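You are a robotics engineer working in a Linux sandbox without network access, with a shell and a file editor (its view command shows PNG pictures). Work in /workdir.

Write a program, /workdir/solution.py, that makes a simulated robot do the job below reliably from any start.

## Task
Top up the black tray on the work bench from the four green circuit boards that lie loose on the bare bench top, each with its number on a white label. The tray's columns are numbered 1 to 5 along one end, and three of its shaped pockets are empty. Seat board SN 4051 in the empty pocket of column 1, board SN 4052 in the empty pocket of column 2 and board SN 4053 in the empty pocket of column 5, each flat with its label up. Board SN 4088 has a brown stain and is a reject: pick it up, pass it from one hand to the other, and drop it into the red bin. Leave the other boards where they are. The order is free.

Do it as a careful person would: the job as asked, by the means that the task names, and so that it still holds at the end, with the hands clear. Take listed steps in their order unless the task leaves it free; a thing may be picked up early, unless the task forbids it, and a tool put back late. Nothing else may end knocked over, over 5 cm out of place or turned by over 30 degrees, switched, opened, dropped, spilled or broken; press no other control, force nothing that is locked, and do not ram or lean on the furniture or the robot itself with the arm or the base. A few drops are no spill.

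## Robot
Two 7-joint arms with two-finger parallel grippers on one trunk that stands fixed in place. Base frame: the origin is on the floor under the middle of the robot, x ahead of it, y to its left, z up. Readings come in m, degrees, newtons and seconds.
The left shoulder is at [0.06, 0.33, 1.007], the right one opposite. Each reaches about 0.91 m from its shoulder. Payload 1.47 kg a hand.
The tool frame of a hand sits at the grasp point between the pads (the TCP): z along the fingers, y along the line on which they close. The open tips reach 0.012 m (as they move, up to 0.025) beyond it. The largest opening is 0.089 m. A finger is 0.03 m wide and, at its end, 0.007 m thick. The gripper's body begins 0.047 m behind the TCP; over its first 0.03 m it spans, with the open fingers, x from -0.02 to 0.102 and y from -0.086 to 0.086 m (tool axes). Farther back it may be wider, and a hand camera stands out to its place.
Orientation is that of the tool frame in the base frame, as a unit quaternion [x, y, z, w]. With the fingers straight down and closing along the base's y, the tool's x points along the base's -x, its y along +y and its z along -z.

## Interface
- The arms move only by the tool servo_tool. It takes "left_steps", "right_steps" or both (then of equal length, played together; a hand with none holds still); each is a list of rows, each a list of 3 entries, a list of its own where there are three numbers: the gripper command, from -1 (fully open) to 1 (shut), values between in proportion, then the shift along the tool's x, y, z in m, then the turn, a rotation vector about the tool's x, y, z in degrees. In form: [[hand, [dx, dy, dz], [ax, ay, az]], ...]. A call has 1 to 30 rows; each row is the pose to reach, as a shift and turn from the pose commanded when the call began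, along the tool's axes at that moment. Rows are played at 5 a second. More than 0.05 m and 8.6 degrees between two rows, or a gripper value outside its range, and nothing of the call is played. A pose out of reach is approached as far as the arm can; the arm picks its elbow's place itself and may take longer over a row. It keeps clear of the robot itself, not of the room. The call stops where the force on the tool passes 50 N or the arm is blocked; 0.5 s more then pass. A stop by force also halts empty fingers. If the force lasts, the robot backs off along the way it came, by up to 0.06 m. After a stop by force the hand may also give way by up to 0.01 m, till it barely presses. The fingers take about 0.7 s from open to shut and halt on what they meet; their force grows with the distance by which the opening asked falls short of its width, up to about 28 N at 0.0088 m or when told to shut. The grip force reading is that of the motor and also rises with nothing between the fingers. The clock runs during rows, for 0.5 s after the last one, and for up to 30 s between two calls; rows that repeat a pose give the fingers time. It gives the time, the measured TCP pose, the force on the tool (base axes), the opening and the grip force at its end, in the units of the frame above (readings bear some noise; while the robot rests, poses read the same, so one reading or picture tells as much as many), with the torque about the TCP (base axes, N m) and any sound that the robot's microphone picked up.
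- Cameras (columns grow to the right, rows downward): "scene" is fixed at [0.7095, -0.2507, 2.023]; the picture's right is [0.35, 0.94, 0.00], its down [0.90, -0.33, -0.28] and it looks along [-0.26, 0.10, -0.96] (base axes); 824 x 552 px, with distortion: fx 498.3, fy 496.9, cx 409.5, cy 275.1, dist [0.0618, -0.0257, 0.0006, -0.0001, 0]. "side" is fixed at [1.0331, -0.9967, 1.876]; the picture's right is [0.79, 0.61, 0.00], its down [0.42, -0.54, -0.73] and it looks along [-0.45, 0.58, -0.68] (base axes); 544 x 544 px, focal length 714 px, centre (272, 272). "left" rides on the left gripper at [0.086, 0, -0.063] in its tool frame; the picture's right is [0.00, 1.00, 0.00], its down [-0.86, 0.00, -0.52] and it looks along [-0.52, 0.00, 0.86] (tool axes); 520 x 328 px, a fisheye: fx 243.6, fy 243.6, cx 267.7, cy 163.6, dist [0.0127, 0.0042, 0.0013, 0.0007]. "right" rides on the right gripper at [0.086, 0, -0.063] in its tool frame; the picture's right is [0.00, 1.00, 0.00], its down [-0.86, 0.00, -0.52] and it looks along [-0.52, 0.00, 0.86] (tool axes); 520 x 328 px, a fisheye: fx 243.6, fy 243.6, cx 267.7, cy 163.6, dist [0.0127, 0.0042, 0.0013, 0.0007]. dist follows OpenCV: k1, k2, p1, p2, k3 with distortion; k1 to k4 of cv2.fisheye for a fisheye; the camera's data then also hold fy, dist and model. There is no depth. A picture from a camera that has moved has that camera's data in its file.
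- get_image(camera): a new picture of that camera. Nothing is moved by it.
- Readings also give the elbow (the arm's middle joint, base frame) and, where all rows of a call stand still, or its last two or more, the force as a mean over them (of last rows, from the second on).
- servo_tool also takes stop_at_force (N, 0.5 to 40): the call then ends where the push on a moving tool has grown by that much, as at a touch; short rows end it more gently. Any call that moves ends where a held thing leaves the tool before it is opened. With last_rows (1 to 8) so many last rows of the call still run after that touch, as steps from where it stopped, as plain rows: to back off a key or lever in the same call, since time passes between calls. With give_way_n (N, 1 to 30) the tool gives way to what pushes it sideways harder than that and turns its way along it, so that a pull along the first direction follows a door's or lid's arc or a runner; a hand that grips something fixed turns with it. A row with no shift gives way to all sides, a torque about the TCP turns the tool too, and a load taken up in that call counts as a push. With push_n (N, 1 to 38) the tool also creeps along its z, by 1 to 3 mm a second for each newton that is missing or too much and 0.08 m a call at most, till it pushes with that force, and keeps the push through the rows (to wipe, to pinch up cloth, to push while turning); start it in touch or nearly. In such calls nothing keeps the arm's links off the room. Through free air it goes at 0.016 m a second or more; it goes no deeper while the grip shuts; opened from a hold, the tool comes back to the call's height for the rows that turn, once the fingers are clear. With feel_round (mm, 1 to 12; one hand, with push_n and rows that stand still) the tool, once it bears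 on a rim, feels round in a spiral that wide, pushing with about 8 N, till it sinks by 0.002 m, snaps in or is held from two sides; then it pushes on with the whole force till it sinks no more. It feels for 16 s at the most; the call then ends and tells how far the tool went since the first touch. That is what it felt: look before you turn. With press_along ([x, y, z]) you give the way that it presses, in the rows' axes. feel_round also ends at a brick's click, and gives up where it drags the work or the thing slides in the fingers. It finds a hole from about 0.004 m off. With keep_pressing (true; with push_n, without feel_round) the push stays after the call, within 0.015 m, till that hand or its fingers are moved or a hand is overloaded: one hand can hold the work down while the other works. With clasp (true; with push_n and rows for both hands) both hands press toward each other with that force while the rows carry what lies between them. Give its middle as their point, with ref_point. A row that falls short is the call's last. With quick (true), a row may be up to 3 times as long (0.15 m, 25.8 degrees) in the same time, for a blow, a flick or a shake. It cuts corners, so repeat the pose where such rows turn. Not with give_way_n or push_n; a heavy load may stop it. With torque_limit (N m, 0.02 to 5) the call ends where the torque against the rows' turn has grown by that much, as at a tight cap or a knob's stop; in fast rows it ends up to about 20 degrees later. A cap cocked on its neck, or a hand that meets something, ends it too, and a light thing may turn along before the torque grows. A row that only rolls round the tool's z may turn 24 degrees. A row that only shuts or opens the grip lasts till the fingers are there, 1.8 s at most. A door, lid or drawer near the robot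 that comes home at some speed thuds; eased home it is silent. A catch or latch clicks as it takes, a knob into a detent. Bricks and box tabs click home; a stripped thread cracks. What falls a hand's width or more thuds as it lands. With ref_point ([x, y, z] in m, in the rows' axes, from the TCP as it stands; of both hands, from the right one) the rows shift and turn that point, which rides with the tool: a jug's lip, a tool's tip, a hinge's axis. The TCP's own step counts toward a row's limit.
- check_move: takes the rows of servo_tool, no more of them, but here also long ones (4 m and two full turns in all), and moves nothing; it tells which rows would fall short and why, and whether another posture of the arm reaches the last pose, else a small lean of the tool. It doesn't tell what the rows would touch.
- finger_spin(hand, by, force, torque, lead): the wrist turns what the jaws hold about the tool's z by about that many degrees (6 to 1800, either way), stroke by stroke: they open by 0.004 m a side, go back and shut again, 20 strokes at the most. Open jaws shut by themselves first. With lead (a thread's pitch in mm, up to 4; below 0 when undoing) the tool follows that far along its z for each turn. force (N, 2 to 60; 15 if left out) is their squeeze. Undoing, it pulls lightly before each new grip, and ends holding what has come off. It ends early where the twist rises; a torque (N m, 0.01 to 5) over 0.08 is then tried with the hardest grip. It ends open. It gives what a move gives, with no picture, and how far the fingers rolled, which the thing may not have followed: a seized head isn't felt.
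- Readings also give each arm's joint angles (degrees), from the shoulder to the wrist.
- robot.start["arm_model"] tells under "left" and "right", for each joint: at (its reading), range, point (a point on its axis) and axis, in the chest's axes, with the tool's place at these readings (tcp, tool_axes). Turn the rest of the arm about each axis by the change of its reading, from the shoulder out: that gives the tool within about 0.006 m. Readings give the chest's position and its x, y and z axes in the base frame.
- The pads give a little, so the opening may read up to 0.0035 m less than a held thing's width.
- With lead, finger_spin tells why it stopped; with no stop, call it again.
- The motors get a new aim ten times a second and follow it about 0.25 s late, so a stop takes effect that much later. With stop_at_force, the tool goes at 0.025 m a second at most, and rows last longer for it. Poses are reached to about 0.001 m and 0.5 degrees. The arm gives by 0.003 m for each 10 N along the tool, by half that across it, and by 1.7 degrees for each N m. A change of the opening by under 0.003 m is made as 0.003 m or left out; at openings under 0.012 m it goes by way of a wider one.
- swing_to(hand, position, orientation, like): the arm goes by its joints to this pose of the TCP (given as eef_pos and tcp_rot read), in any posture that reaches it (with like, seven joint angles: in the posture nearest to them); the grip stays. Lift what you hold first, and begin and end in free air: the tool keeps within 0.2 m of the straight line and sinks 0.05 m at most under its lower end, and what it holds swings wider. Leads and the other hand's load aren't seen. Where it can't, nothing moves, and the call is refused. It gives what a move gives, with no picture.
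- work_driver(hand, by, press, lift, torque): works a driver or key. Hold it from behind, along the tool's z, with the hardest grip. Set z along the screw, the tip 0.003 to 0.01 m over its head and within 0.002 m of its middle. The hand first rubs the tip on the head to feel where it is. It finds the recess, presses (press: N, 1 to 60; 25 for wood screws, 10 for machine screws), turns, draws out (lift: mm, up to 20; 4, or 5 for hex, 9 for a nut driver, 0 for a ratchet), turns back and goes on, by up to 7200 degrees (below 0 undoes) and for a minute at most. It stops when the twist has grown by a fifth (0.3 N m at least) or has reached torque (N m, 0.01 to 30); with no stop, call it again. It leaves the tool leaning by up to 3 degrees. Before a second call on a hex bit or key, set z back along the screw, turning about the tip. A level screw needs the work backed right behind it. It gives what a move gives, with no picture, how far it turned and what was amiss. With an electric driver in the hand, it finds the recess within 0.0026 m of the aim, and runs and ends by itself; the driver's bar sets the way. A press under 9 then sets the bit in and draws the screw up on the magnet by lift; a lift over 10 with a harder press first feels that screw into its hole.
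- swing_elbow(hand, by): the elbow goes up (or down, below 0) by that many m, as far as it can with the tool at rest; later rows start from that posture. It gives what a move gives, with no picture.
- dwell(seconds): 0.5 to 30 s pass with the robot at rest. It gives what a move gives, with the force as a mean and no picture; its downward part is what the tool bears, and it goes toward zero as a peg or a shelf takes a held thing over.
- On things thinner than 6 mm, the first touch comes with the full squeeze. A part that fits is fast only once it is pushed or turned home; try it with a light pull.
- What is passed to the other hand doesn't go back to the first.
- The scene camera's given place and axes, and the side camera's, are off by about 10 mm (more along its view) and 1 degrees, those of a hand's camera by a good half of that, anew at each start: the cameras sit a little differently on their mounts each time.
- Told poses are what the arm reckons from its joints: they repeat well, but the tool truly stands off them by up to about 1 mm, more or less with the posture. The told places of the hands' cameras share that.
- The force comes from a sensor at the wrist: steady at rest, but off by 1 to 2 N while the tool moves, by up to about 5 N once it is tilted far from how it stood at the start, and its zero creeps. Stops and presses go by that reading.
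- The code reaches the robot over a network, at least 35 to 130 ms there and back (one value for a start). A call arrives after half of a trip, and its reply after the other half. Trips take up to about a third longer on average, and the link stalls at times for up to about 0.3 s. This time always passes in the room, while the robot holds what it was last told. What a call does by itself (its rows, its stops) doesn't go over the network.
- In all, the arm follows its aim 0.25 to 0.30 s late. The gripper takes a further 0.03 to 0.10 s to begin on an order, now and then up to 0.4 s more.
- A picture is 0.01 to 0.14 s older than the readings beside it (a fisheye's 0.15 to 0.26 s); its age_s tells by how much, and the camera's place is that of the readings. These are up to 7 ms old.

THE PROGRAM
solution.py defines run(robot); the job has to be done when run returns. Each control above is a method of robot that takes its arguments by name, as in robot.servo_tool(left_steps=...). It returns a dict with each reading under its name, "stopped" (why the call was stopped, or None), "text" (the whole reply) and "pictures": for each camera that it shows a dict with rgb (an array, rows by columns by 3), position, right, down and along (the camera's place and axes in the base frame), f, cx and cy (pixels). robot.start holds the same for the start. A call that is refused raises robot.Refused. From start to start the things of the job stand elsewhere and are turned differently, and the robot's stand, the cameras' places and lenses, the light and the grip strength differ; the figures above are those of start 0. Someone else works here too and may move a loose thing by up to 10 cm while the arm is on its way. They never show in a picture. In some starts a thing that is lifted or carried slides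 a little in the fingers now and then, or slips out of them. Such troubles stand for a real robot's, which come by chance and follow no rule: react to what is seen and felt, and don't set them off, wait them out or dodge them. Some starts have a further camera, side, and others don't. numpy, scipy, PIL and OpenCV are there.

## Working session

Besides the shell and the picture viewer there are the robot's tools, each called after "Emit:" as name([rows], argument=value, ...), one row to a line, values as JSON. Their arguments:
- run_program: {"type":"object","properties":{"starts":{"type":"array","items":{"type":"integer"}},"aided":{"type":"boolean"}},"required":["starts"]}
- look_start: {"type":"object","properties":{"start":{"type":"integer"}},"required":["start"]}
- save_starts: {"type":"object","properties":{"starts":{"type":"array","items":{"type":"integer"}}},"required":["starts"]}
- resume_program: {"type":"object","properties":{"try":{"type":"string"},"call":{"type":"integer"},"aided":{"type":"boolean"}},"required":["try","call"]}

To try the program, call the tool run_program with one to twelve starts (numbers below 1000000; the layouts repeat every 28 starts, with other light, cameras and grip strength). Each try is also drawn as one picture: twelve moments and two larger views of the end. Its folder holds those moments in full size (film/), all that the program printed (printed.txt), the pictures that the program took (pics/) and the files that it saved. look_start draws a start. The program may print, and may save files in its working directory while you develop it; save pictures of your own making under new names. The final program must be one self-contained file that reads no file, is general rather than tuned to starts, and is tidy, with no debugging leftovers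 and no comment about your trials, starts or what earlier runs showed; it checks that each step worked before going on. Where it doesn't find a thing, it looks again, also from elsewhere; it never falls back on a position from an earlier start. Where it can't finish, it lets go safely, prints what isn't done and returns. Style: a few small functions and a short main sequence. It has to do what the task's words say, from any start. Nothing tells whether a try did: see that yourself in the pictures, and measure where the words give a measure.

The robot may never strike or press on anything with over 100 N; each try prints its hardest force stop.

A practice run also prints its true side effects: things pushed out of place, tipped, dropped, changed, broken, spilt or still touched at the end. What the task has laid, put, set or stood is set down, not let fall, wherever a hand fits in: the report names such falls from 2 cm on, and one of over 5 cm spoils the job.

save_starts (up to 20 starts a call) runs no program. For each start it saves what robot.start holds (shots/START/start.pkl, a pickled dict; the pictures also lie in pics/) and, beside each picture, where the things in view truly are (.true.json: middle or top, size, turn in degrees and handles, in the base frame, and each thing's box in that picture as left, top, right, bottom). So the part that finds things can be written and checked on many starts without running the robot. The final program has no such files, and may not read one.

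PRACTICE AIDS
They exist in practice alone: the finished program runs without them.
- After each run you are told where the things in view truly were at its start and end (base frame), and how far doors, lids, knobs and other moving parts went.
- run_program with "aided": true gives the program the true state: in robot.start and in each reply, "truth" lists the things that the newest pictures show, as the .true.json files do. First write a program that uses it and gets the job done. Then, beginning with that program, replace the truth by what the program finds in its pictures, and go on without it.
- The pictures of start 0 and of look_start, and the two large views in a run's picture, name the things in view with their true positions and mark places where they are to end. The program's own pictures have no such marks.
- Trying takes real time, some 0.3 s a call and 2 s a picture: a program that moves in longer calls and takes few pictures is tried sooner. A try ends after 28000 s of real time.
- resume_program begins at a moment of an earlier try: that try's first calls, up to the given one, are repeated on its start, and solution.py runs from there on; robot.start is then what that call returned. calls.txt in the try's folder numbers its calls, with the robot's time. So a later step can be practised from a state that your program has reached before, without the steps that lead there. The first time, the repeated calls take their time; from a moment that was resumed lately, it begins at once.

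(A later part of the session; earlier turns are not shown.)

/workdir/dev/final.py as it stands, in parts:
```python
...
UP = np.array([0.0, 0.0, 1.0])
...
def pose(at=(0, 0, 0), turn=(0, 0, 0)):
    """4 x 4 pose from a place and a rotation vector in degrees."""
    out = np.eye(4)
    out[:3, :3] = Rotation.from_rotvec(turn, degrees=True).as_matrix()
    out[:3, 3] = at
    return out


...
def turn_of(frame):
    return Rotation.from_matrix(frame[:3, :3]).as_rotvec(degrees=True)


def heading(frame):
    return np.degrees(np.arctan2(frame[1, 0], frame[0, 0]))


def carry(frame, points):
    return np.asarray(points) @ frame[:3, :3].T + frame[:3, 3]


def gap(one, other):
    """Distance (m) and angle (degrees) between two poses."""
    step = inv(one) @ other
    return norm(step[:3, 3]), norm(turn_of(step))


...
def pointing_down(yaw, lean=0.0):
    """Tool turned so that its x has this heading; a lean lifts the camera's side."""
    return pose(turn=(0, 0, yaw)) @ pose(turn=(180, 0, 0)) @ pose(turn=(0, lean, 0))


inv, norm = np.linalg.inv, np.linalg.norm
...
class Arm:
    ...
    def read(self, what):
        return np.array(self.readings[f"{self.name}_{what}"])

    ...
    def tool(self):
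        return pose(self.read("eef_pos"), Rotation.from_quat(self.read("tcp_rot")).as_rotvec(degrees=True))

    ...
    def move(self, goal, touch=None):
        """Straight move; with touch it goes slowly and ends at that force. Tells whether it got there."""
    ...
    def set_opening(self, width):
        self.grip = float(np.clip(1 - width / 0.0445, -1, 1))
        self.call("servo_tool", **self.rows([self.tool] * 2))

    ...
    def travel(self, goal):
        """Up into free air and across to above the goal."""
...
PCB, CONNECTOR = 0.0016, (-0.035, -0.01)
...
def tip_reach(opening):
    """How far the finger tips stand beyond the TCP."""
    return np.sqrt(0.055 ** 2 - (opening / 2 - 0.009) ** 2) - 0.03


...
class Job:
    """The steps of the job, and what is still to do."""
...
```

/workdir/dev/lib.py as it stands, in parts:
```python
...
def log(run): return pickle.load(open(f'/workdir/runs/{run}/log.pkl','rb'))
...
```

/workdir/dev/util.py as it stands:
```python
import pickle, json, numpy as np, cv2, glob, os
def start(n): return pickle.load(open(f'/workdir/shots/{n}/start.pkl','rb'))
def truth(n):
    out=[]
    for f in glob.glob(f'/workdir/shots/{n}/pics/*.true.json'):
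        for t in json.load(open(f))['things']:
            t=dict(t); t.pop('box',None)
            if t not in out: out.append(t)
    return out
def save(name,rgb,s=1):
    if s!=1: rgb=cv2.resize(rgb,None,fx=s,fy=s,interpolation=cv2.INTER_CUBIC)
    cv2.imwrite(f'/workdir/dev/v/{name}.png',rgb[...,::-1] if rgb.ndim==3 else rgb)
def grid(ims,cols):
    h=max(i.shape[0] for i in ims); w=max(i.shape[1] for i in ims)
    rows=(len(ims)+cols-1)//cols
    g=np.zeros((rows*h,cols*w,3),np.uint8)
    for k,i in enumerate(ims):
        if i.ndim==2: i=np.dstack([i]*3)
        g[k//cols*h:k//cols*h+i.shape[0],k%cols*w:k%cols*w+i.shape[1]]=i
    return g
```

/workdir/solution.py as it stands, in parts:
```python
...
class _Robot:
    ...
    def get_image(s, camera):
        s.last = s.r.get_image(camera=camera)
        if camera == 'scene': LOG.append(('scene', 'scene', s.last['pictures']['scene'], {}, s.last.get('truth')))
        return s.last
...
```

View /workdir/runs/008_start0/film.png

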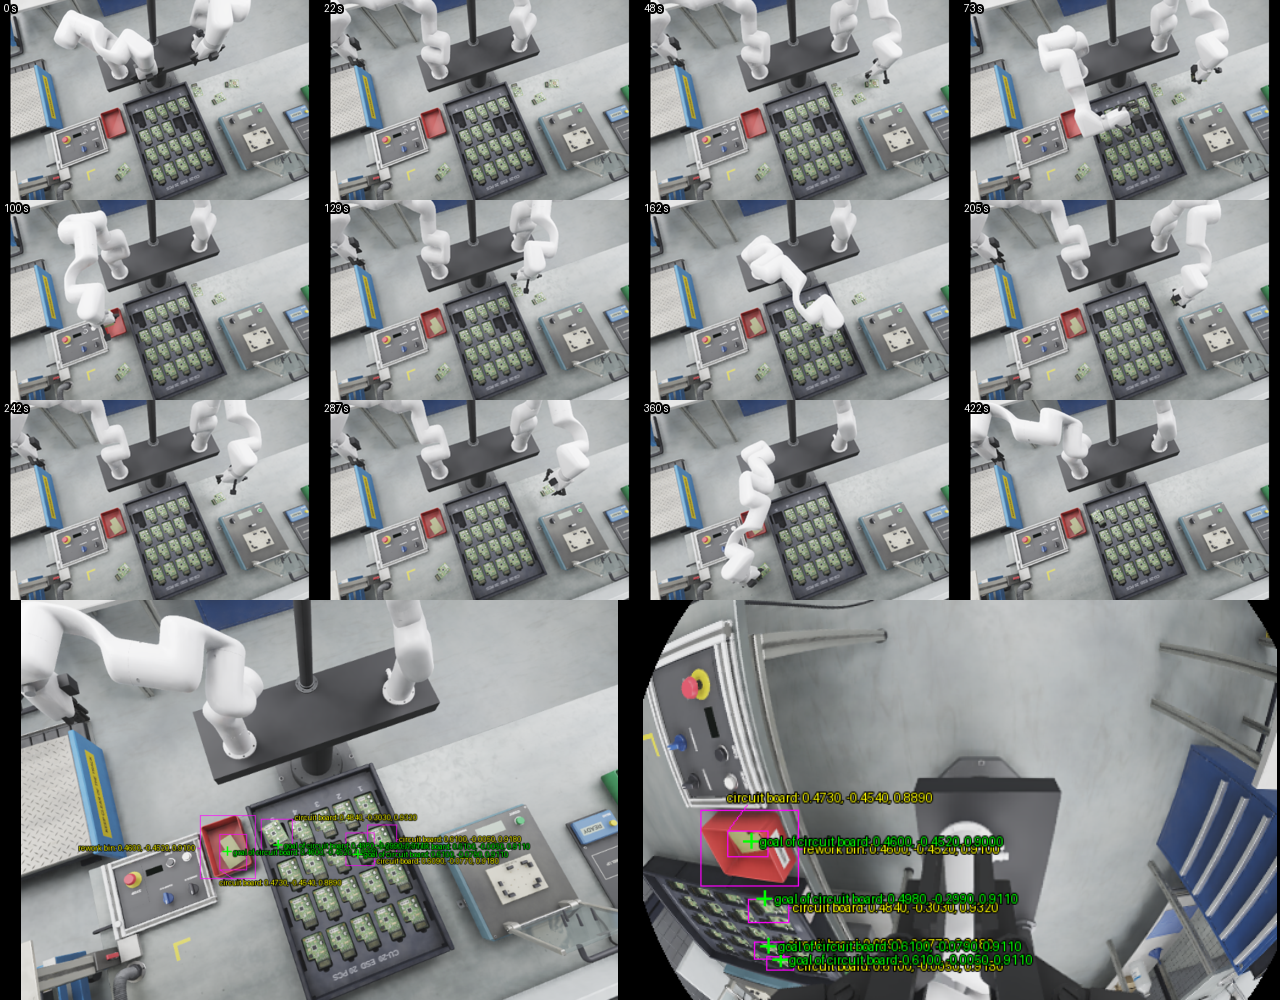

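```bash
cd /workdir/dev; cat > t_v.py <<'E'
from lib import *
import sys
L=log(sys.argv[1]); ims=[]
for k in map(int,sys.argv[2:]):
    im=L[k][2]['rgb'].copy(); cv2.putText(im,f'{k} {L[k][0]} {L[k][1]}',(4,14),0,.5,(255,0,0),1); ims.append(im)
save('g',grid(ims,3))
E
python t_v.py 008_start0 6 7 8 9 12 13 14 15 16 19 30 31 33 34 39; cat ../runs/008_start14/events.txt | cut -c1-200 | grep -v ' look \| read '
```

```text
  52.2 TROUBLE the board is not where it was expected
  87.2 plan 4088 left board [436.2 568.9 880.   -0.3  -0.4 -28.8] yaw 0 lean 0
  94.2 opening left 0.0508 [-0.1  0.1 -0.2]
 101.7 opening left 0.0347 [-0.5 -0.1 -0.4]
 102.8 hold change [ 0.5  0.2 -0.4  0.8  0.   0.2] share 0.64
 111.9 opening right 0.0889 [ 0.1  0.1 -0.4]
 118.4 hold change [ 0.1  0.5 -1.2 -0.5 -0.8 -0.3] share 0.6
 124.1 opening right 0.0577 [ 0.2 -0.4  0.8]
 125.4 opening left 0.0549 [-0.5 -0.2 -0.1]
 145.9 opening right 0.0675 [0.2 0.1 0.1]
 154.7 opening left 0.0889 [-0.3  0.2  0. ]
 166.5 plan 4052 right board [428.  264.3 878.6   1.2  -0.6  77.7] yaw -90 lean 20
 186.0 opening right 0.0336 [-0.1  0.  -0.2]
 193.7 opening right 0.0171 [0.1 0.  0.2]
 194.9 hold change [-0.4  0.3 -0.7 -0.1 -0.2 -0.3] share 0.85
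 201.4 hold change [-1.  -1.6  0.3  0.8  0.4  0.7] share 0.85
 201.4 align [-1.8 -2.6 78.2  1.5  1.   0.3]
 205.4 hold change [ 0.3  0.1 -0.3 -0.3 -0.5 -0.3] share 0.82
 205.4 align [-0.5  0.3 24.4 -0.7 -0.5 -0. ]
 208.0 hold change [ 0.7  1.1 -1.7  0.1 -0.8 -0.1] share 0.82
 209.5 opening right 0.0269 [ 0.1 -0.1 -0.1]
 233.3 plan 4051 left board [587.1 331.7 879.6   0.2  -0.2 -82.2] yaw 90 lean 10
 239.5 opening left 0.0336 [-0.2  0.2 -0.4]
 246.9 opening left 0.0171 [-0.2  0.   0.2]
 248.0 hold change [-2.4  0.4 -0.9 -0.  -0.7  0.9] share 0.67
 254.1 hold change [-0.9  1.2  1.4 -0.3  0.5 -0.2] share 0.68
 254.1 align [ 0.7  0.4 79.3  0.2  0.5 -0.4]
 257.9 hold change [ 0.1  0.5  0.2 -0.   0.4  0.1] share 0.67
 257.9 align [ 0.2 -1.  25.2 -0.9  1.2 -0.2]
 260.4 hold change [ 0.1 -0.6 -0.6  0.1 -0.7  0.1] share 0.69
 261.9 opening left 0.0269 [-0.2  0.1 -0.2]
 275.8 opening right 0.0889 [-0.1  0.  -0.6]
 287.7 plan 4053 right board [ 759.1 -468.8  881.1    1.9   -1.4  -39.9] yaw -90 lean -10
 296.2 opening right 0.0336 [ 0.2  0.2 -0.2]
 303.6 opening right 0.0168 [0.4 0.5 0.2]
 304.7 hold change [-3.  -1.7  0.5  0.1 -0.2  0.4] share 0.76
 315.6 hold change [-0.3 -2.4  1.6  0.1  1.7  0.8] share 0.72
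 315.6 align [-2.8 -2.7 80.1  0.2  1.2  0.9]
 319.6 hold change [ 0.5  0.4 -1.1  0.3 -0.4 -0.2] share 0.73
 319.6 align [ 0.2  0.8 24.9  0.8 -0.5 -0.1]
 321.8 STOP right ['seat', 'next_board', 'run'] stopped in row 4 (right hand): the force on the tool changed by as much as was asked; the commanded pose now lies on the row's line, as far along as the
 321.8 hold change [ 0.7  1.  -0.  -0.1 -0.2 -0. ] share 0.76
 323.4 hold change [-0.7 -1.1  0.3  0.3  0.4  0.2] share 0.73
 323.4 align [-0.1 -0.4 25.2  0.2  0.7  0.4]
 325.9 hold change [ 1.1  2.2 -1.5 -1.1 -1.3 -1.1] share 0.78
 327.5 opening right 0.0269 [ 0.5 -0.2 -0.4]
```

View /workdir/dev/v/g.png

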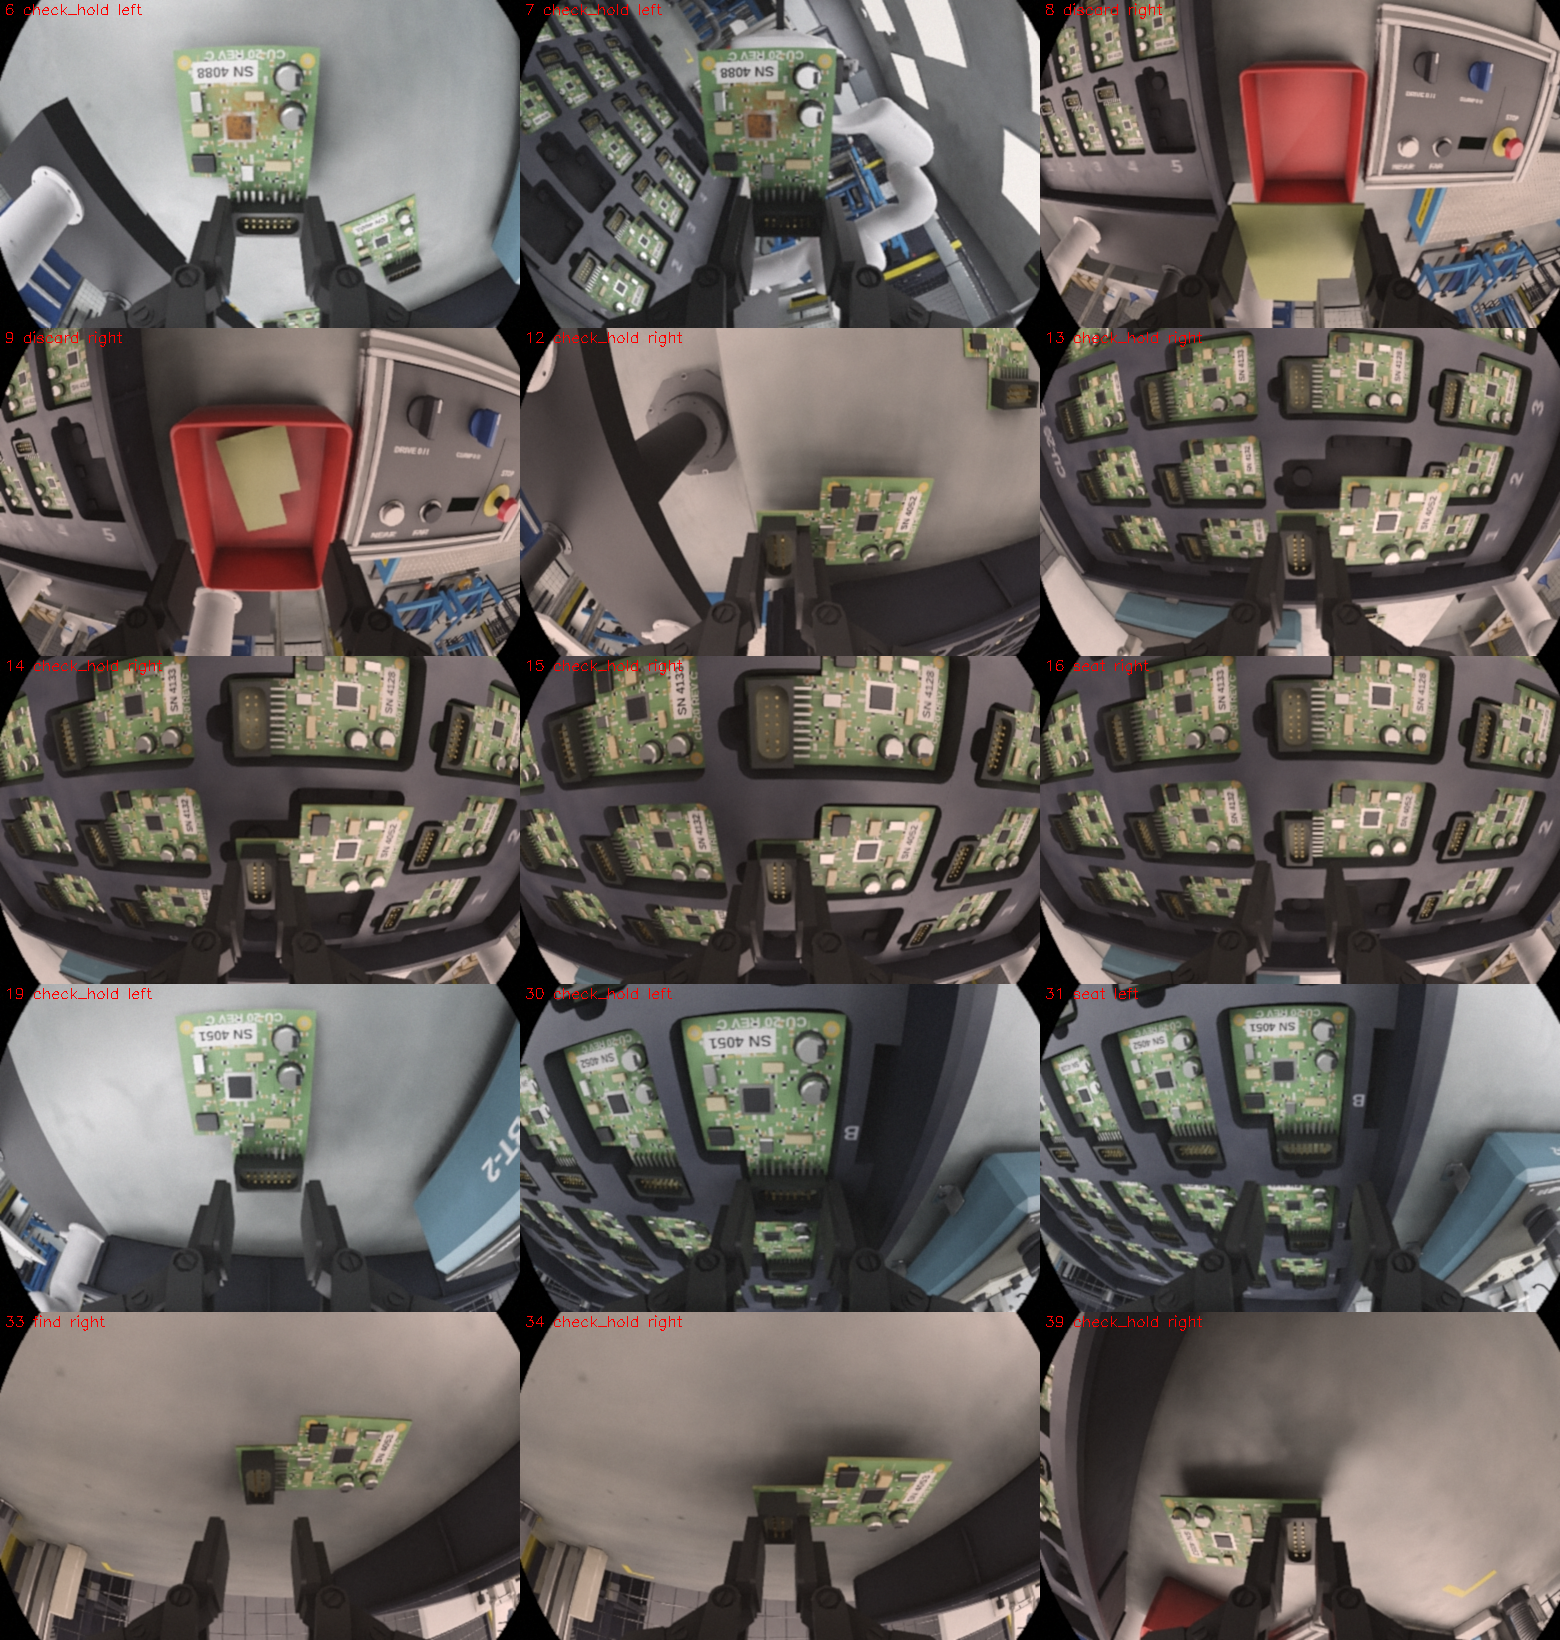

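```bash
cd /workdir/dev; cat > x2.py <<'E'

def _six(T): return np.r_[T[:3, 3] * 1000, turn_of(T)].round(1)
def run(robot):
    np.set_printoptions(suppress=True, linewidth=200)
    job = Job(robot); arm = job.arms[0]; out = []
    def tb(T, at): 
        t = min([t for t in T if t['name'] == 'circuit board'], key=lambda t: norm(np.subtract(t['centre'], at)))
        return t, pose((*t['centre'][:2], 0.88), (0, 0, t['yaw'] - 90))
    t, board = tb(robot.start['truth'], (0.45, 0.7, 0.88))
    for rep in range(10):
        depth = (0.007, 0.0015)[rep % 2]
        grip = pose((*CONNECTOR, depth + tip_reach(0.035))) @ pointing_down(0)
        try:
            arm.held = None
            if rep == 0: arm.travel(board @ grip)
            arm.set_opening(0.051); arm.move(pose(0.03 * UP) @ board @ grip)
            t, board = tb(robot.get_image(camera='left')['truth'], board[:3, 3])
            if gap(arm.tool, board @ grip)[0] > 0.04: arm.move(pose(0.03 * UP) @ board @ grip)
            arm.move(board @ grip); arm.set_opening(0)
            T0 = arm.tool; rel0 = carry(inv(T0), t['centre']); line = f'{depth} {arm.read("opening")}:'
            for k, d in enumerate([(0, 0, .02), (0, 0, .04), (0, -.05, .04), (0, .05, .04), (0, -.05, .04), (0, .05, .04), (0, -.05, .04), (0, 0, .04)]):
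                arm.move(pose(d) @ T0)
                T = robot.get_image(camera='left')['truth'] if k in (1, 4, 7) else None
                line += f' [{arm.read("opening") * 1000:.0f} {arm.read("grasp_force"):.0f}'
                if T: t, _ = tb(T, carry(arm.tool, rel0)); line += f' d={((carry(inv(arm.tool), t["centre"]) - rel0) * 1000).round().astype(int).tolist()} tilt {t["tilt"]}'
                line += ']'
                if arm.read('opening') < 0.01: line += ' ' + str(arm.readings['stopped'])[:30]; break
            else: arm.move(pose(0.002 * UP) @ T0, touch=3)
            arm.set_opening(0.051); arm.move(pose(0.03 * UP) @ T0)
            t, board = tb(robot.get_image(camera='left')['truth'], board[:3, 3])
            out.append(line + f' end tilt {t["tilt"]}')
        except (Trouble, robot.Refused) as e: out.append(str(e)); break
    open('events.txt', 'w').write('\n'.join(out) + '\n')
E
cat final.py x2.py > ../solution.py
```

```text
(no output)
```

Emit:
run_program(starts=[0,28,9,7], aided=true)

```text
start 0: the program ran to its end; ended at 182 s after 170 calls; force stops 0; side effects: none; picture: runs/009_start0/film.png
truly, at the start (base frame, m): circuit board middle [0.469, 0.354, 0.887], turned 158.0 degrees; rework bin middle [0.46, -0.452, 0.91], turned 180.0 degrees; circuit board middle [0.533, 0.225, 0.887], turned -175.0 degrees; station tray pocket B1 top [0.61, -0.005, 0.911], turned -90.0 degrees; circuit board middle [0.43, 0.122, 0.887], turned 83.0 degrees; station tray pocket B2 top [0.61, -0.079, 0.911], turned -90.0 degrees; circuit board middle [0.742, -0.493, 0.887], turned -159.0 degrees; station tray pocket A5 top [0.498, -0.299, 0.911], turned -90.0 degrees; circuit board middle [0.498, -0.152, 0.918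], turned -91.0 degrees; circuit board middle [0.498, -0.225, 0.918], turned -90.0 degrees; circuit board middle [0.498, -0.078, 0.918], turned -91.0 degrees; circuit board middle [0.498, -0.005, 0.918], turned -90.0 degrees; circuit board middle [0.61, -0.153, 0.918], turned -90.0 degrees; circuit board middle [0.61, -0.225, 0.918], turned -90.0 degrees; circuit board middle [0.61, -0.299, 0.918], turned -89.0 degrees; station tray middle [0.66, -0.152, 0.917], turned -90.0 degrees
truly, at the end (base frame, m): circuit board middle [0.476, 0.322, 0.887], turned 161.0 degrees; rework bin middle [0.46, -0.452, 0.91], turned 180.0 degrees; circuit board middle [0.533, 0.225, 0.887], turned -175.0 degrees; station tray pocket B1 top [0.61, -0.005, 0.911], turned -90.0 degrees; circuit board middle [0.43, 0.122, 0.887], turned 83.0 degrees; station tray pocket B2 top [0.61, -0.079, 0.911], turned -90.0 degrees; circuit board middle [0.742, -0.493, 0.887], turned -159.0 degrees; station tray pocket A5 top [0.498, -0.299, 0.911], turned -90.0 degrees; tester power switch middle [0.697, 0.21, 0.966], turned to 0.0 degrees (shut 0.0, open 90.0); green start button middle [0.695, 0.39, 0.961], slid to -0.0 (shut 0.0, open 0.004); circuit board middle [0.498, -0.005, 0.918], turned -90.0 degrees; circuit board middle [0.498, -0.152, 0.918], turned -91.0 degrees; circuit board middle [0.498, -0.225, 0.918], turned -90.0 degrees; circuit board middle [0.498, -0.078, 0.918], turned -91.0 degrees; circuit board middle [0.61, -0.153, 0.918], turned -90.0 degrees; circuit board middle [0.61, -0.225, 0.918], turned -90.0 degrees
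truly, parts that move: tester power switch turns from 0 (shut) to 90 (open) degrees: 0 at the start, 0 to 0 on the way, 0 at the end; green start button slides from 0 (shut) to 4 (open) mm: -0 at the start, -0 to -0 on the way, -0 at the end

start 28: the program ran to its end; ended at 225 s after 204 calls; force stops 0; side effects: none; picture: runs/009_start28/film.png
truly, at the start (base frame, m): circuit board middle [0.469, 0.354, 0.887], turned 158.0 degrees; rework bin middle [0.46, -0.452, 0.91], turned 180.0 degrees; circuit board middle [0.533, 0.225, 0.887], turned -175.0 degrees; station tray pocket B1 top [0.61, -0.005, 0.911], turned -90.0 degrees; circuit board middle [0.43, 0.122, 0.887], turned 83.0 degrees; station tray pocket B2 top [0.61, -0.079, 0.911], turned -90.0 degrees; circuit board middle [0.742, -0.493, 0.887], turned -159.0 degrees; station tray pocket A5 top [0.498, -0.299, 0.911], turned -90.0 degrees; circuit board middle [0.498, -0.225, 0.918], turned -90.0 degrees; circuit board middle [0.498, -0.152, 0.918], turned -91.0 degrees; circuit board middle [0.498, -0.005, 0.918], turned -90.0 degrees; circuit board middle [0.498, -0.078, 0.918], turned -91.0 degrees; circuit board middle [0.61, -0.225, 0.918], turned -90.0 degrees; circuit board middle [0.61, -0.153, 0.918], turned -90.0 degrees; circuit board middle [0.61, -0.299, 0.918], turned -89.0 degrees; tester power switch middle [0.697, 0.21, 0.966], turned to 0.0 degrees (shut 0.0, open 90.0)
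truly, at the end (base frame, m): circuit board middle [0.475, 0.35, 0.887], turned 160.0 degrees; rework bin middle [0.46, -0.452, 0.91], turned 180.0 degrees; circuit board middle [0.533, 0.225, 0.887], turned -175.0 degrees; station tray pocket B1 top [0.61, -0.005, 0.911], turned -90.0 degrees; circuit board middle [0.43, 0.122, 0.887], turned 83.0 degrees; station tray pocket B2 top [0.61, -0.079, 0.911], turned -90.0 degrees; circuit board middle [0.742, -0.493, 0.887], turned -159.0 degrees; station tray pocket A5 top [0.498, -0.299, 0.911], turned -90.0 degrees; green start button middle [0.695, 0.39, 0.961], slid to -0.0 (shut 0.0, open 0.004); tester power switch middle [0.697, 0.21, 0.966], turned to 0.0 degrees (shut 0.0, open 90.0); circuit board middle [0.498, -0.225, 0.918], turned -90.0 degrees; circuit board middle [0.498, -0.152, 0.918], turned -91.0 degrees; circuit board middle [0.498, -0.078, 0.918], turned -91.0 degrees; circuit board middle [0.498, -0.005, 0.918], turned -90.0 degrees; circuit board middle [0.61, -0.225, 0.918], turned -90.0 degrees; circuit board middle [0.61, -0.153, 0.918], turned -90.0 degrees
truly, parts that move: tester power switch turns from 0 (shut) to 90 (open) degrees: 0 at the start, 0 to 0 on the way, 0 at the end; green start button slides from 0 (shut) to 4 (open) mm: -0 at the start, -0 to -0 on the way, -0 at the end

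start 9: the program ran to its end; ended at 177 s after 167 calls; force stops 0; side effects: none; picture: runs/009_start9/film.png
truly, at the start (base frame, m): circuit board middle [0.449, 0.451, 0.887], turned -103.0 degrees; rework bin middle [0.46, -0.454, 0.91], turned 180.0 degrees; circuit board middle [0.525, 0.303, 0.887], turned 65.0 degrees; station tray pocket B1 top [0.61, -0.007, 0.911], turned -90.0 degrees; circuit board middle [0.484, 0.138, 0.887], turned 42.0 degrees; station tray pocket B2 top [0.61, -0.081, 0.911], turned -90.0 degrees; circuit board middle [0.816, -0.48, 0.887], turned 123.0 degrees; station tray pocket A5 top [0.498, -0.301, 0.911], turned -90.0 degrees; circuit board middle [0.498, -0.007, 0.918], turned -90.0 degrees; circuit board middle [0.498, -0.08, 0.918], turned -91.0 degrees; circuit board middle [0.498, -0.227, 0.918], turned -90.0 degrees; circuit board middle [0.498, -0.154, 0.918], turned -91.0 degrees; tester power switch middle [0.697, 0.21, 0.966], turned to 0.0 degrees (shut 0.0, open 90.0); circuit board middle [0.61, -0.227, 0.918], turned -90.0 degrees; circuit board middle [0.61, -0.155, 0.918], turned -90.0 degrees; circuit board middle [0.61, -0.301, 0.918], turned -89.0 degrees
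truly, at the end (base frame, m): circuit board middle [0.5, 0.535, 0.887], turned -100.0 degrees; rework bin middle [0.46, -0.454, 0.91], turned 180.0 degrees; circuit board middle [0.525, 0.303, 0.887], turned 65.0 degrees; station tray pocket B1 top [0.61, -0.007, 0.911], turned -90.0 degrees; circuit board middle [0.484, 0.138, 0.887], turned 42.0 degrees; station tray pocket B2 top [0.61, -0.081, 0.911], turned -90.0 degrees; circuit board middle [0.816, -0.48, 0.887], turned 123.0 degrees; station tray pocket A5 top [0.498, -0.301, 0.911], turned -90.0 degrees; green start button middle [0.695, 0.39, 0.961], slid to -0.0 (shut 0.0, open 0.004); yellow read button middle [0.795, 0.672, 0.914], slid to -0.0 (shut 0.0, open 0.004); passed bin middle [0.73, 0.8, 0.91], turned 180.0 degrees; circuit board middle [0.498, -0.227, 0.918], turned -90.0 degrees; circuit board middle [0.498, -0.154, 0.918], turned -91.0 degrees; circuit board middle [0.498, -0.08, 0.918], turned -91.0 degrees; tester power switch middle [0.697, 0.21, 0.966], turned to 0.0 degrees (shut 0.0, open 90.0); circuit board middle [0.498, -0.007, 0.918], turned -90.0 degrees
truly, parts that move: tester power switch turns from 0 (shut) to 90 (open) degrees: 0 at the start, 0 to 0 on the way, 0 at the end; green start button slides from 0 (shut) to 4 (open) mm: -0 at the start, -0 to -0 on the way, -0 at the end; yellow read button slides from 0 (shut) to 4 (open) mm: -0 at the start, -0 to -0 on the way, -0 at the end

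start 7: the program ran to its end; ended at 240 s after 206 calls; force stops 0; side effects: none; picture: runs/009_start7/film.png
truly, at the start (base frame, m): circuit board middle [0.475, 0.517, 0.887], turned -107.0 degrees; rework bin middle [0.458, -0.477, 0.91], turned -179.0 degrees; circuit board middle [0.561, 0.343, 0.887], turned -131.0 degrees; station tray pocket B1 top [0.61, 0.04, 0.914], turned -90.0 degrees; circuit board middle [0.559, 0.199, 0.887], turned 120.0 degrees; station tray pocket B2 top [0.61, -0.034, 0.913], turned -90.0 degrees; circuit board middle [0.757, -0.424, 0.887], turned -164.0 degrees; station tray pocket A5 top [0.498, -0.254, 0.911], turned -90.0 degrees; circuit board middle [0.498, -0.18, 0.919], turned -90.0 degrees; circuit board middle [0.498, -0.107, 0.919], turned -91.0 degrees; circuit board middle [0.498, 0.04, 0.92], turned -90.0 degrees; circuit board middle [0.498, -0.034, 0.92], turned -91.0 degrees; circuit board middle [0.61, -0.18, 0.919], turned -90.0 degrees; circuit board middle [0.61, -0.108, 0.919], turned -90.0 degrees; circuit board middle [0.61, -0.254, 0.918], turned -89.0 degrees; tester power switch middle [0.697, 0.16, 0.966], turned to 0.0 degrees (shut 0.0, open 90.0)
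truly, at the end (base frame, m): circuit board middle [0.478, 0.519, 0.887], turned -107.0 degrees; rework bin middle [0.458, -0.477, 0.91], turned -179.0 degrees; circuit board middle [0.561, 0.343, 0.887], turned -131.0 degrees; station tray pocket B1 top [0.61, 0.04, 0.914], turned -90.0 degrees; circuit board middle [0.559, 0.199, 0.887], turned 120.0 degrees; station tray pocket B2 top [0.61, -0.034, 0.913], turned -90.0 degrees; circuit board middle [0.757, -0.424, 0.887], turned -164.0 degrees; station tray pocket A5 top [0.498, -0.254, 0.911], turned -90.0 degrees; green start button middle [0.695, 0.34, 0.961], slid to -0.0 (shut 0.0, open 0.004); yellow read button middle [0.795, 0.622, 0.914], slid to -0.0 (shut 0.0, open 0.004); passed bin middle [0.73, 0.75, 0.91], turned 180.0 degrees; circuit board middle [0.498, -0.18, 0.919], turned -90.0 degrees; circuit board middle [0.498, -0.107, 0.919], turned -91.0 degrees; circuit board middle [0.498, -0.034, 0.92], turned -91.0 degrees; circuit board middle [0.498, 0.04, 0.92], turned -90.0 degrees; circuit board middle [0.61, -0.18, 0.919], turned -90.0 degrees
truly, parts that move: tester power switch turns from 0 (shut) to 90 (open) degrees: 0 at the start, 0 to 0 on the way, 0 at the end; green start button slides from 0 (shut) to 4 (open) mm: -0 at the start, -0 to -0 on the way, -0 at the end; yellow read button slides from 0 (shut) to 4 (open) mm: -0 at the start, -0 to -0 on the way, -0 at the end
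```

```bash
cd /workdir; for s in 0 28 9 7; do echo == $s; sed 's/\[35 2[0-9]\]/./g' runs/009_start$s/events.txt | cut -c1-200; done
```

```text
== 0
0.007 0.0352: . [35 28 d=[0, 0, 0] tilt 0] . . [35 28 d=[0, 1, 0] tilt 0] . . [35 28 d=[0, 1, 0] tilt 0] end tilt 0
0.0015 0.0352: . [35 28 d=[0, 1, 0] tilt 0] . . [35 28 d=[1, 1, 0] tilt 0] [0 23] stopped in row 6 (left hand):  end tilt 0
0.007 0.0347: . [35 29 d=[0, 1, 0] tilt 0] [0 15] stopped in row 4 (left hand):  end tilt 0
0.0015 0.0347: . [35 28 d=[0, 1, 0] tilt 0] . . [35 28 d=[1, 1, 0] tilt 0] . [0 22] stopped in row 5 (left hand):  end tilt 0
0.007 0.0352: [0 22] stopped in row 2 (left hand):  end tilt 0
0.0015 0.0347: . [35 28 d=[0, 1, 0] tilt 0] . . [35 27 d=[0, 1, 3] tilt 4] . . [35 28 d=[-1, 1, 3] tilt 4] end tilt 0
0.007 0.0352: . [35 28 d=[0, 1, 0] tilt 0] . . [35 28 d=[0, 1, 1] tilt 0] . . [35 28 d=[0, 1, 1] tilt 0] end tilt 0
0.0015 0.0352: . [35 27 d=[0, 1, 0] tilt 0] [0 22] stopped in row 4 (left hand):  end tilt 0
0.007 0.0352: . [35 28 d=[0, 1, 2] tilt 2] . . [35 28 d=[0, 1, 1] tilt 2] . . [35 28 d=[0, 1, 1] tilt 2] end tilt 0
0.0015 0.0347: . [35 28 d=[-1, 1, 0] tilt 0] . . [35 28 d=[0, 1, 1] tilt 0] . . [35 28 d=[-1, 1, 0] tilt 0] end tilt 0
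== 28
0.007 0.0352: . [35 24 d=[0, -1, 0] tilt 0] . . [35 23 d=[0, 0, 0] tilt 0] . . [35 23 d=[0, 0, 0] tilt 0] end tilt 0
0.0015 0.0347: . [35 23 d=[-1, 1, 1] tilt 0] . . [35 23 d=[0, 1, 1] tilt 0] . . [35 23 d=[0, 1, 0] tilt 0] end tilt 0
0.007 0.0352: . [35 23 d=[1, 1, 0] tilt 0] . . [35 23 d=[0, 1, 0] tilt 0] . . [35 23 d=[0, 0, 0] tilt 1] end tilt 0
0.0015 0.0347: . [35 23 d=[0, 0, 0] tilt 0] . . [35 23 d=[1, 1, 0] tilt 0] . . [35 23 d=[0, 1, 1] tilt 0] end tilt 0
0.007 0.0347: . [35 23 d=[0, 0, 1] tilt 0] . . [35 23 d=[-1, 0, 0] tilt 0] . . [35 22 d=[0, 0, 0] tilt 0] end tilt 0
0.0015 0.0347: . [35 23 d=[0, 0, 0] tilt 0] . . [35 23 d=[0, 1, 0] tilt 0] . . [35 23 d=[0, 0, 0] tilt 0] end tilt 0
0.007 0.0352: . [35 23 d=[0, 0, 0] tilt 0] . . [35 23 d=[-1, 0, 0] tilt 0] . . [35 23 d=[-1, 0, 0] tilt 0] end tilt 0
0.0015 0.0352: . [35 22 d=[-1, 0, 0] tilt 0] . . [35 22 d=[-1, 0, 0] tilt 0] . . [35 22 d=[-1, 0, 1] tilt 0] end tilt 0
0.007 0.0347: . [35 22 d=[0, 0, 0] tilt 0] . . [35 23 d=[0, 0, 0] tilt 0] . . [35 23 d=[0, 1, 0] tilt 0] end tilt 0
0.0015 0.0352: . [35 23 d=[0, 0, 0] tilt 0] . . [35 23 d=[0, 1, 0] tilt 1] . . [35 23 d=[0, 1, 0] tilt 0] end tilt 0
== 9
0.007 0.0: [0 23] stopped in row 2 (left hand):  end tilt 0
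0.0015 0.0349: . [35 27 d=[0, 1, 3] tilt 3] . . [35 28 d=[0, 0, 3] tilt 3] [0 21] stopped in row 5 (left hand):  end tilt 0
0.007 0.0352: . [35 28 d=[0, 0, 0] tilt 0] . . [35 28 d=[0, 1, 0] tilt 0] . . [0 20 d=[0, -6, 40] tilt 0] stopped in row 4 (left hand):  end tilt 0
0.0015 0.0352: . [35 28 d=[0, 1, 1] tilt 0] . . [35 28 d=[1, 0, 1] tilt 0] . . [35 28 d=[0, 0, 0] tilt 0] end tilt 0
0.007 0.0349: [0 22] stopped in row 2 (left hand):  end tilt 0
0.0015 0.0352: . [0 21 d=[-3, 2, 40] tilt 0] stopped in row 2 (left hand):  end tilt 0
0.007 0.0349: . [35 28 d=[0, 0, 0] tilt 0] . . [35 28 d=[0, 0, 0] tilt 0] . . [35 28 d=[0, 0, 0] tilt 0] end tilt 0
0.0015 0.0349: . [35 27 d=[1, 1, 0] tilt 0] . . [35 28 d=[0, 1, 0] tilt 0] . . [35 27 d=[0, 0, 0] tilt 0] end tilt 0
0.007 0.0349: . [35 28 d=[0, 1, 1] tilt 0] . . [35 28 d=[1, 0, 0] tilt 0] [0 22] stopped in row 6 (left hand):  end tilt 0
0.0015 0.0349: . [35 16 d=[-1, 1, 23] tilt 22] . . [35 28 d=[-1, 0, 22] tilt 22] . . [35 28 d=[-2, 0, 23] tilt 22] end tilt 0
== 7
0.007 0.0352: . [35 28 d=[0, 0, 0] tilt 0] . . [35 28 d=[-1, 0, 0] tilt 0] . . [35 28 d=[0, 1, 0] tilt 0] end tilt 0
0.0015 0.0352: . [35 28 d=[0, 0, 0] tilt 0] . . [35 28 d=[0, 1, 0] tilt 0] . . [35 28 d=[0, 0, 1] tilt 0] end tilt 0
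0.007 0.0348: . [35 28 d=[0, -1, 0] tilt 0] . . [35 28 d=[0, 0, 0] tilt 0] . . [35 28 d=[0, 0, 0] tilt 0] end tilt 0
0.0015 0.0352: . [35 28 d=[0, 1, 0] tilt 0] . . [35 28 d=[0, 1, 0] tilt 0] . . [35 28 d=[1, 1, 0] tilt 0] end tilt 0
0.007 0.0348: . [35 27 d=[0, 0, 0] tilt 0] . . [35 28 d=[0, 1, 1] tilt 0] . . [35 28 d=[1, 0, 0] tilt 0] end tilt 0
0.0015 0.0352: . [35 28 d=[0, 1, 0] tilt 0] . . [35 28 d=[0, 1, 0] tilt 0] . . [35 28 d=[0, 2, 1] tilt 0] end tilt 0
0.007 0.0348: . [35 28 d=[0, 0, 1] tilt 0] . . [35 28 d=[0, 0, 0] tilt 0] . . [35 28 d=[0, 0, 0] tilt 0] end tilt 0
0.0015 0.0352: . [35 28 d=[0, 0, 0] tilt 0] . . [35 28 d=[-1, 0, 0] tilt 0] . . [35 28 d=[-1, 1, 0] tilt 0] end tilt 0
0.007 0.0352: . [35 28 d=[1, 0, 0] tilt 0] . . [35 28 d=[1, 1, 0] tilt 0] . . [35 28 d=[0, 0, 0] tilt 0] end tilt 0
0.0015 0.0348: . [35 28 d=[1, 0, 1] tilt 0] . . [35 28 d=[0, 0, 0] tilt 0] . . [35 28 d=[0, 0, 0] tilt 0] end tilt 0
```

```bash
cd /workdir/dev
cat > x2.py <<'E'

def run(robot):
    np.set_printoptions(suppress=True, linewidth=200)
    job = Job(robot); arm = job.arms[0]; out = []
    def tb(T, at): 
        t = min([t for t in T if t['name'] == 'circuit board'], key=lambda t: norm(np.subtract(t['centre'], at)))
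        return t, pose((*t['centre'][:2], 0.88), (0, 0, t['yaw'] - 90))
    t, board = tb(robot.start['truth'], (0.45, 0.7, 0.88)); home = pose((0.47, max(board[1, 3], 0.45), 0.88), heading(board) * UP)
    drops = 0
    for rep in range(24):
        if rep == 4 and not drops: break
        yaw, w = ((0, .035), (90, .017))[rep % 2]
        grip = pose((*CONNECTOR, 0.007 + tip_reach(w))) @ pointing_down(yaw)
        try:
            arm.held = None
            arm.travel(board @ grip)
            arm.set_opening(w + .016); arm.move(pose(0.03 * UP) @ board @ grip)
            t, board = tb(robot.get_image(camera='left')['truth'], board[:3, 3])
            if gap(arm.tool, board @ grip)[0] > 0.04: arm.travel(board @ grip); arm.move(pose(0.03 * UP) @ board @ grip)
            arm.move(board @ grip); arm.set_opening(0)
            T0 = home @ grip; t0 = arm.readings['time_s']; line = f'{yaw} {arm.read("opening")}:'
            for k, T in enumerate([pose(.1 * UP) @ arm.tool] + [pose(d) @ T0 for d in [(0, -.04, .1), (0, .1, .1), (0, -.04, .1), (0, .1, .1), (0, -.04, .1), (0, .1, .1), (0, 0, .1)]]):
                arm.move(T)
                if arm.read('opening') < 0.008: line += f' drop k={k} t={arm.readings["time_s"] - t0:.1f} z={arm.tool[2, 3] - T0[2, 3]:.3f}'; drops += 1; break
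            else: arm.move(pose(0.03 * UP) @ T0); arm.move(pose(0.002 * UP) @ T0, touch=3); line += f' kept {arm.read("opening")}'
            arm.set_opening(0.051); arm.move(pose(0.03 * UP) @ arm.tool)
            under = arm.tool @ inv(grip)
            t, board = tb(robot.get_image(camera='left')['truth'], under[:3, 3])
            out.append(line + f' end tilt {t["tilt"]} off {norm(board[:2, 3] - under[:2, 3]):.3f}')
            if t['tilt'] > 3: break
        except (Trouble, robot.Refused) as e: out.append(str(e)); break
    open('events.txt', 'w').write('\n'.join(out) + '\n')
E
cat final.py x2.py > ../solution.py
```

```text
(no output)
```

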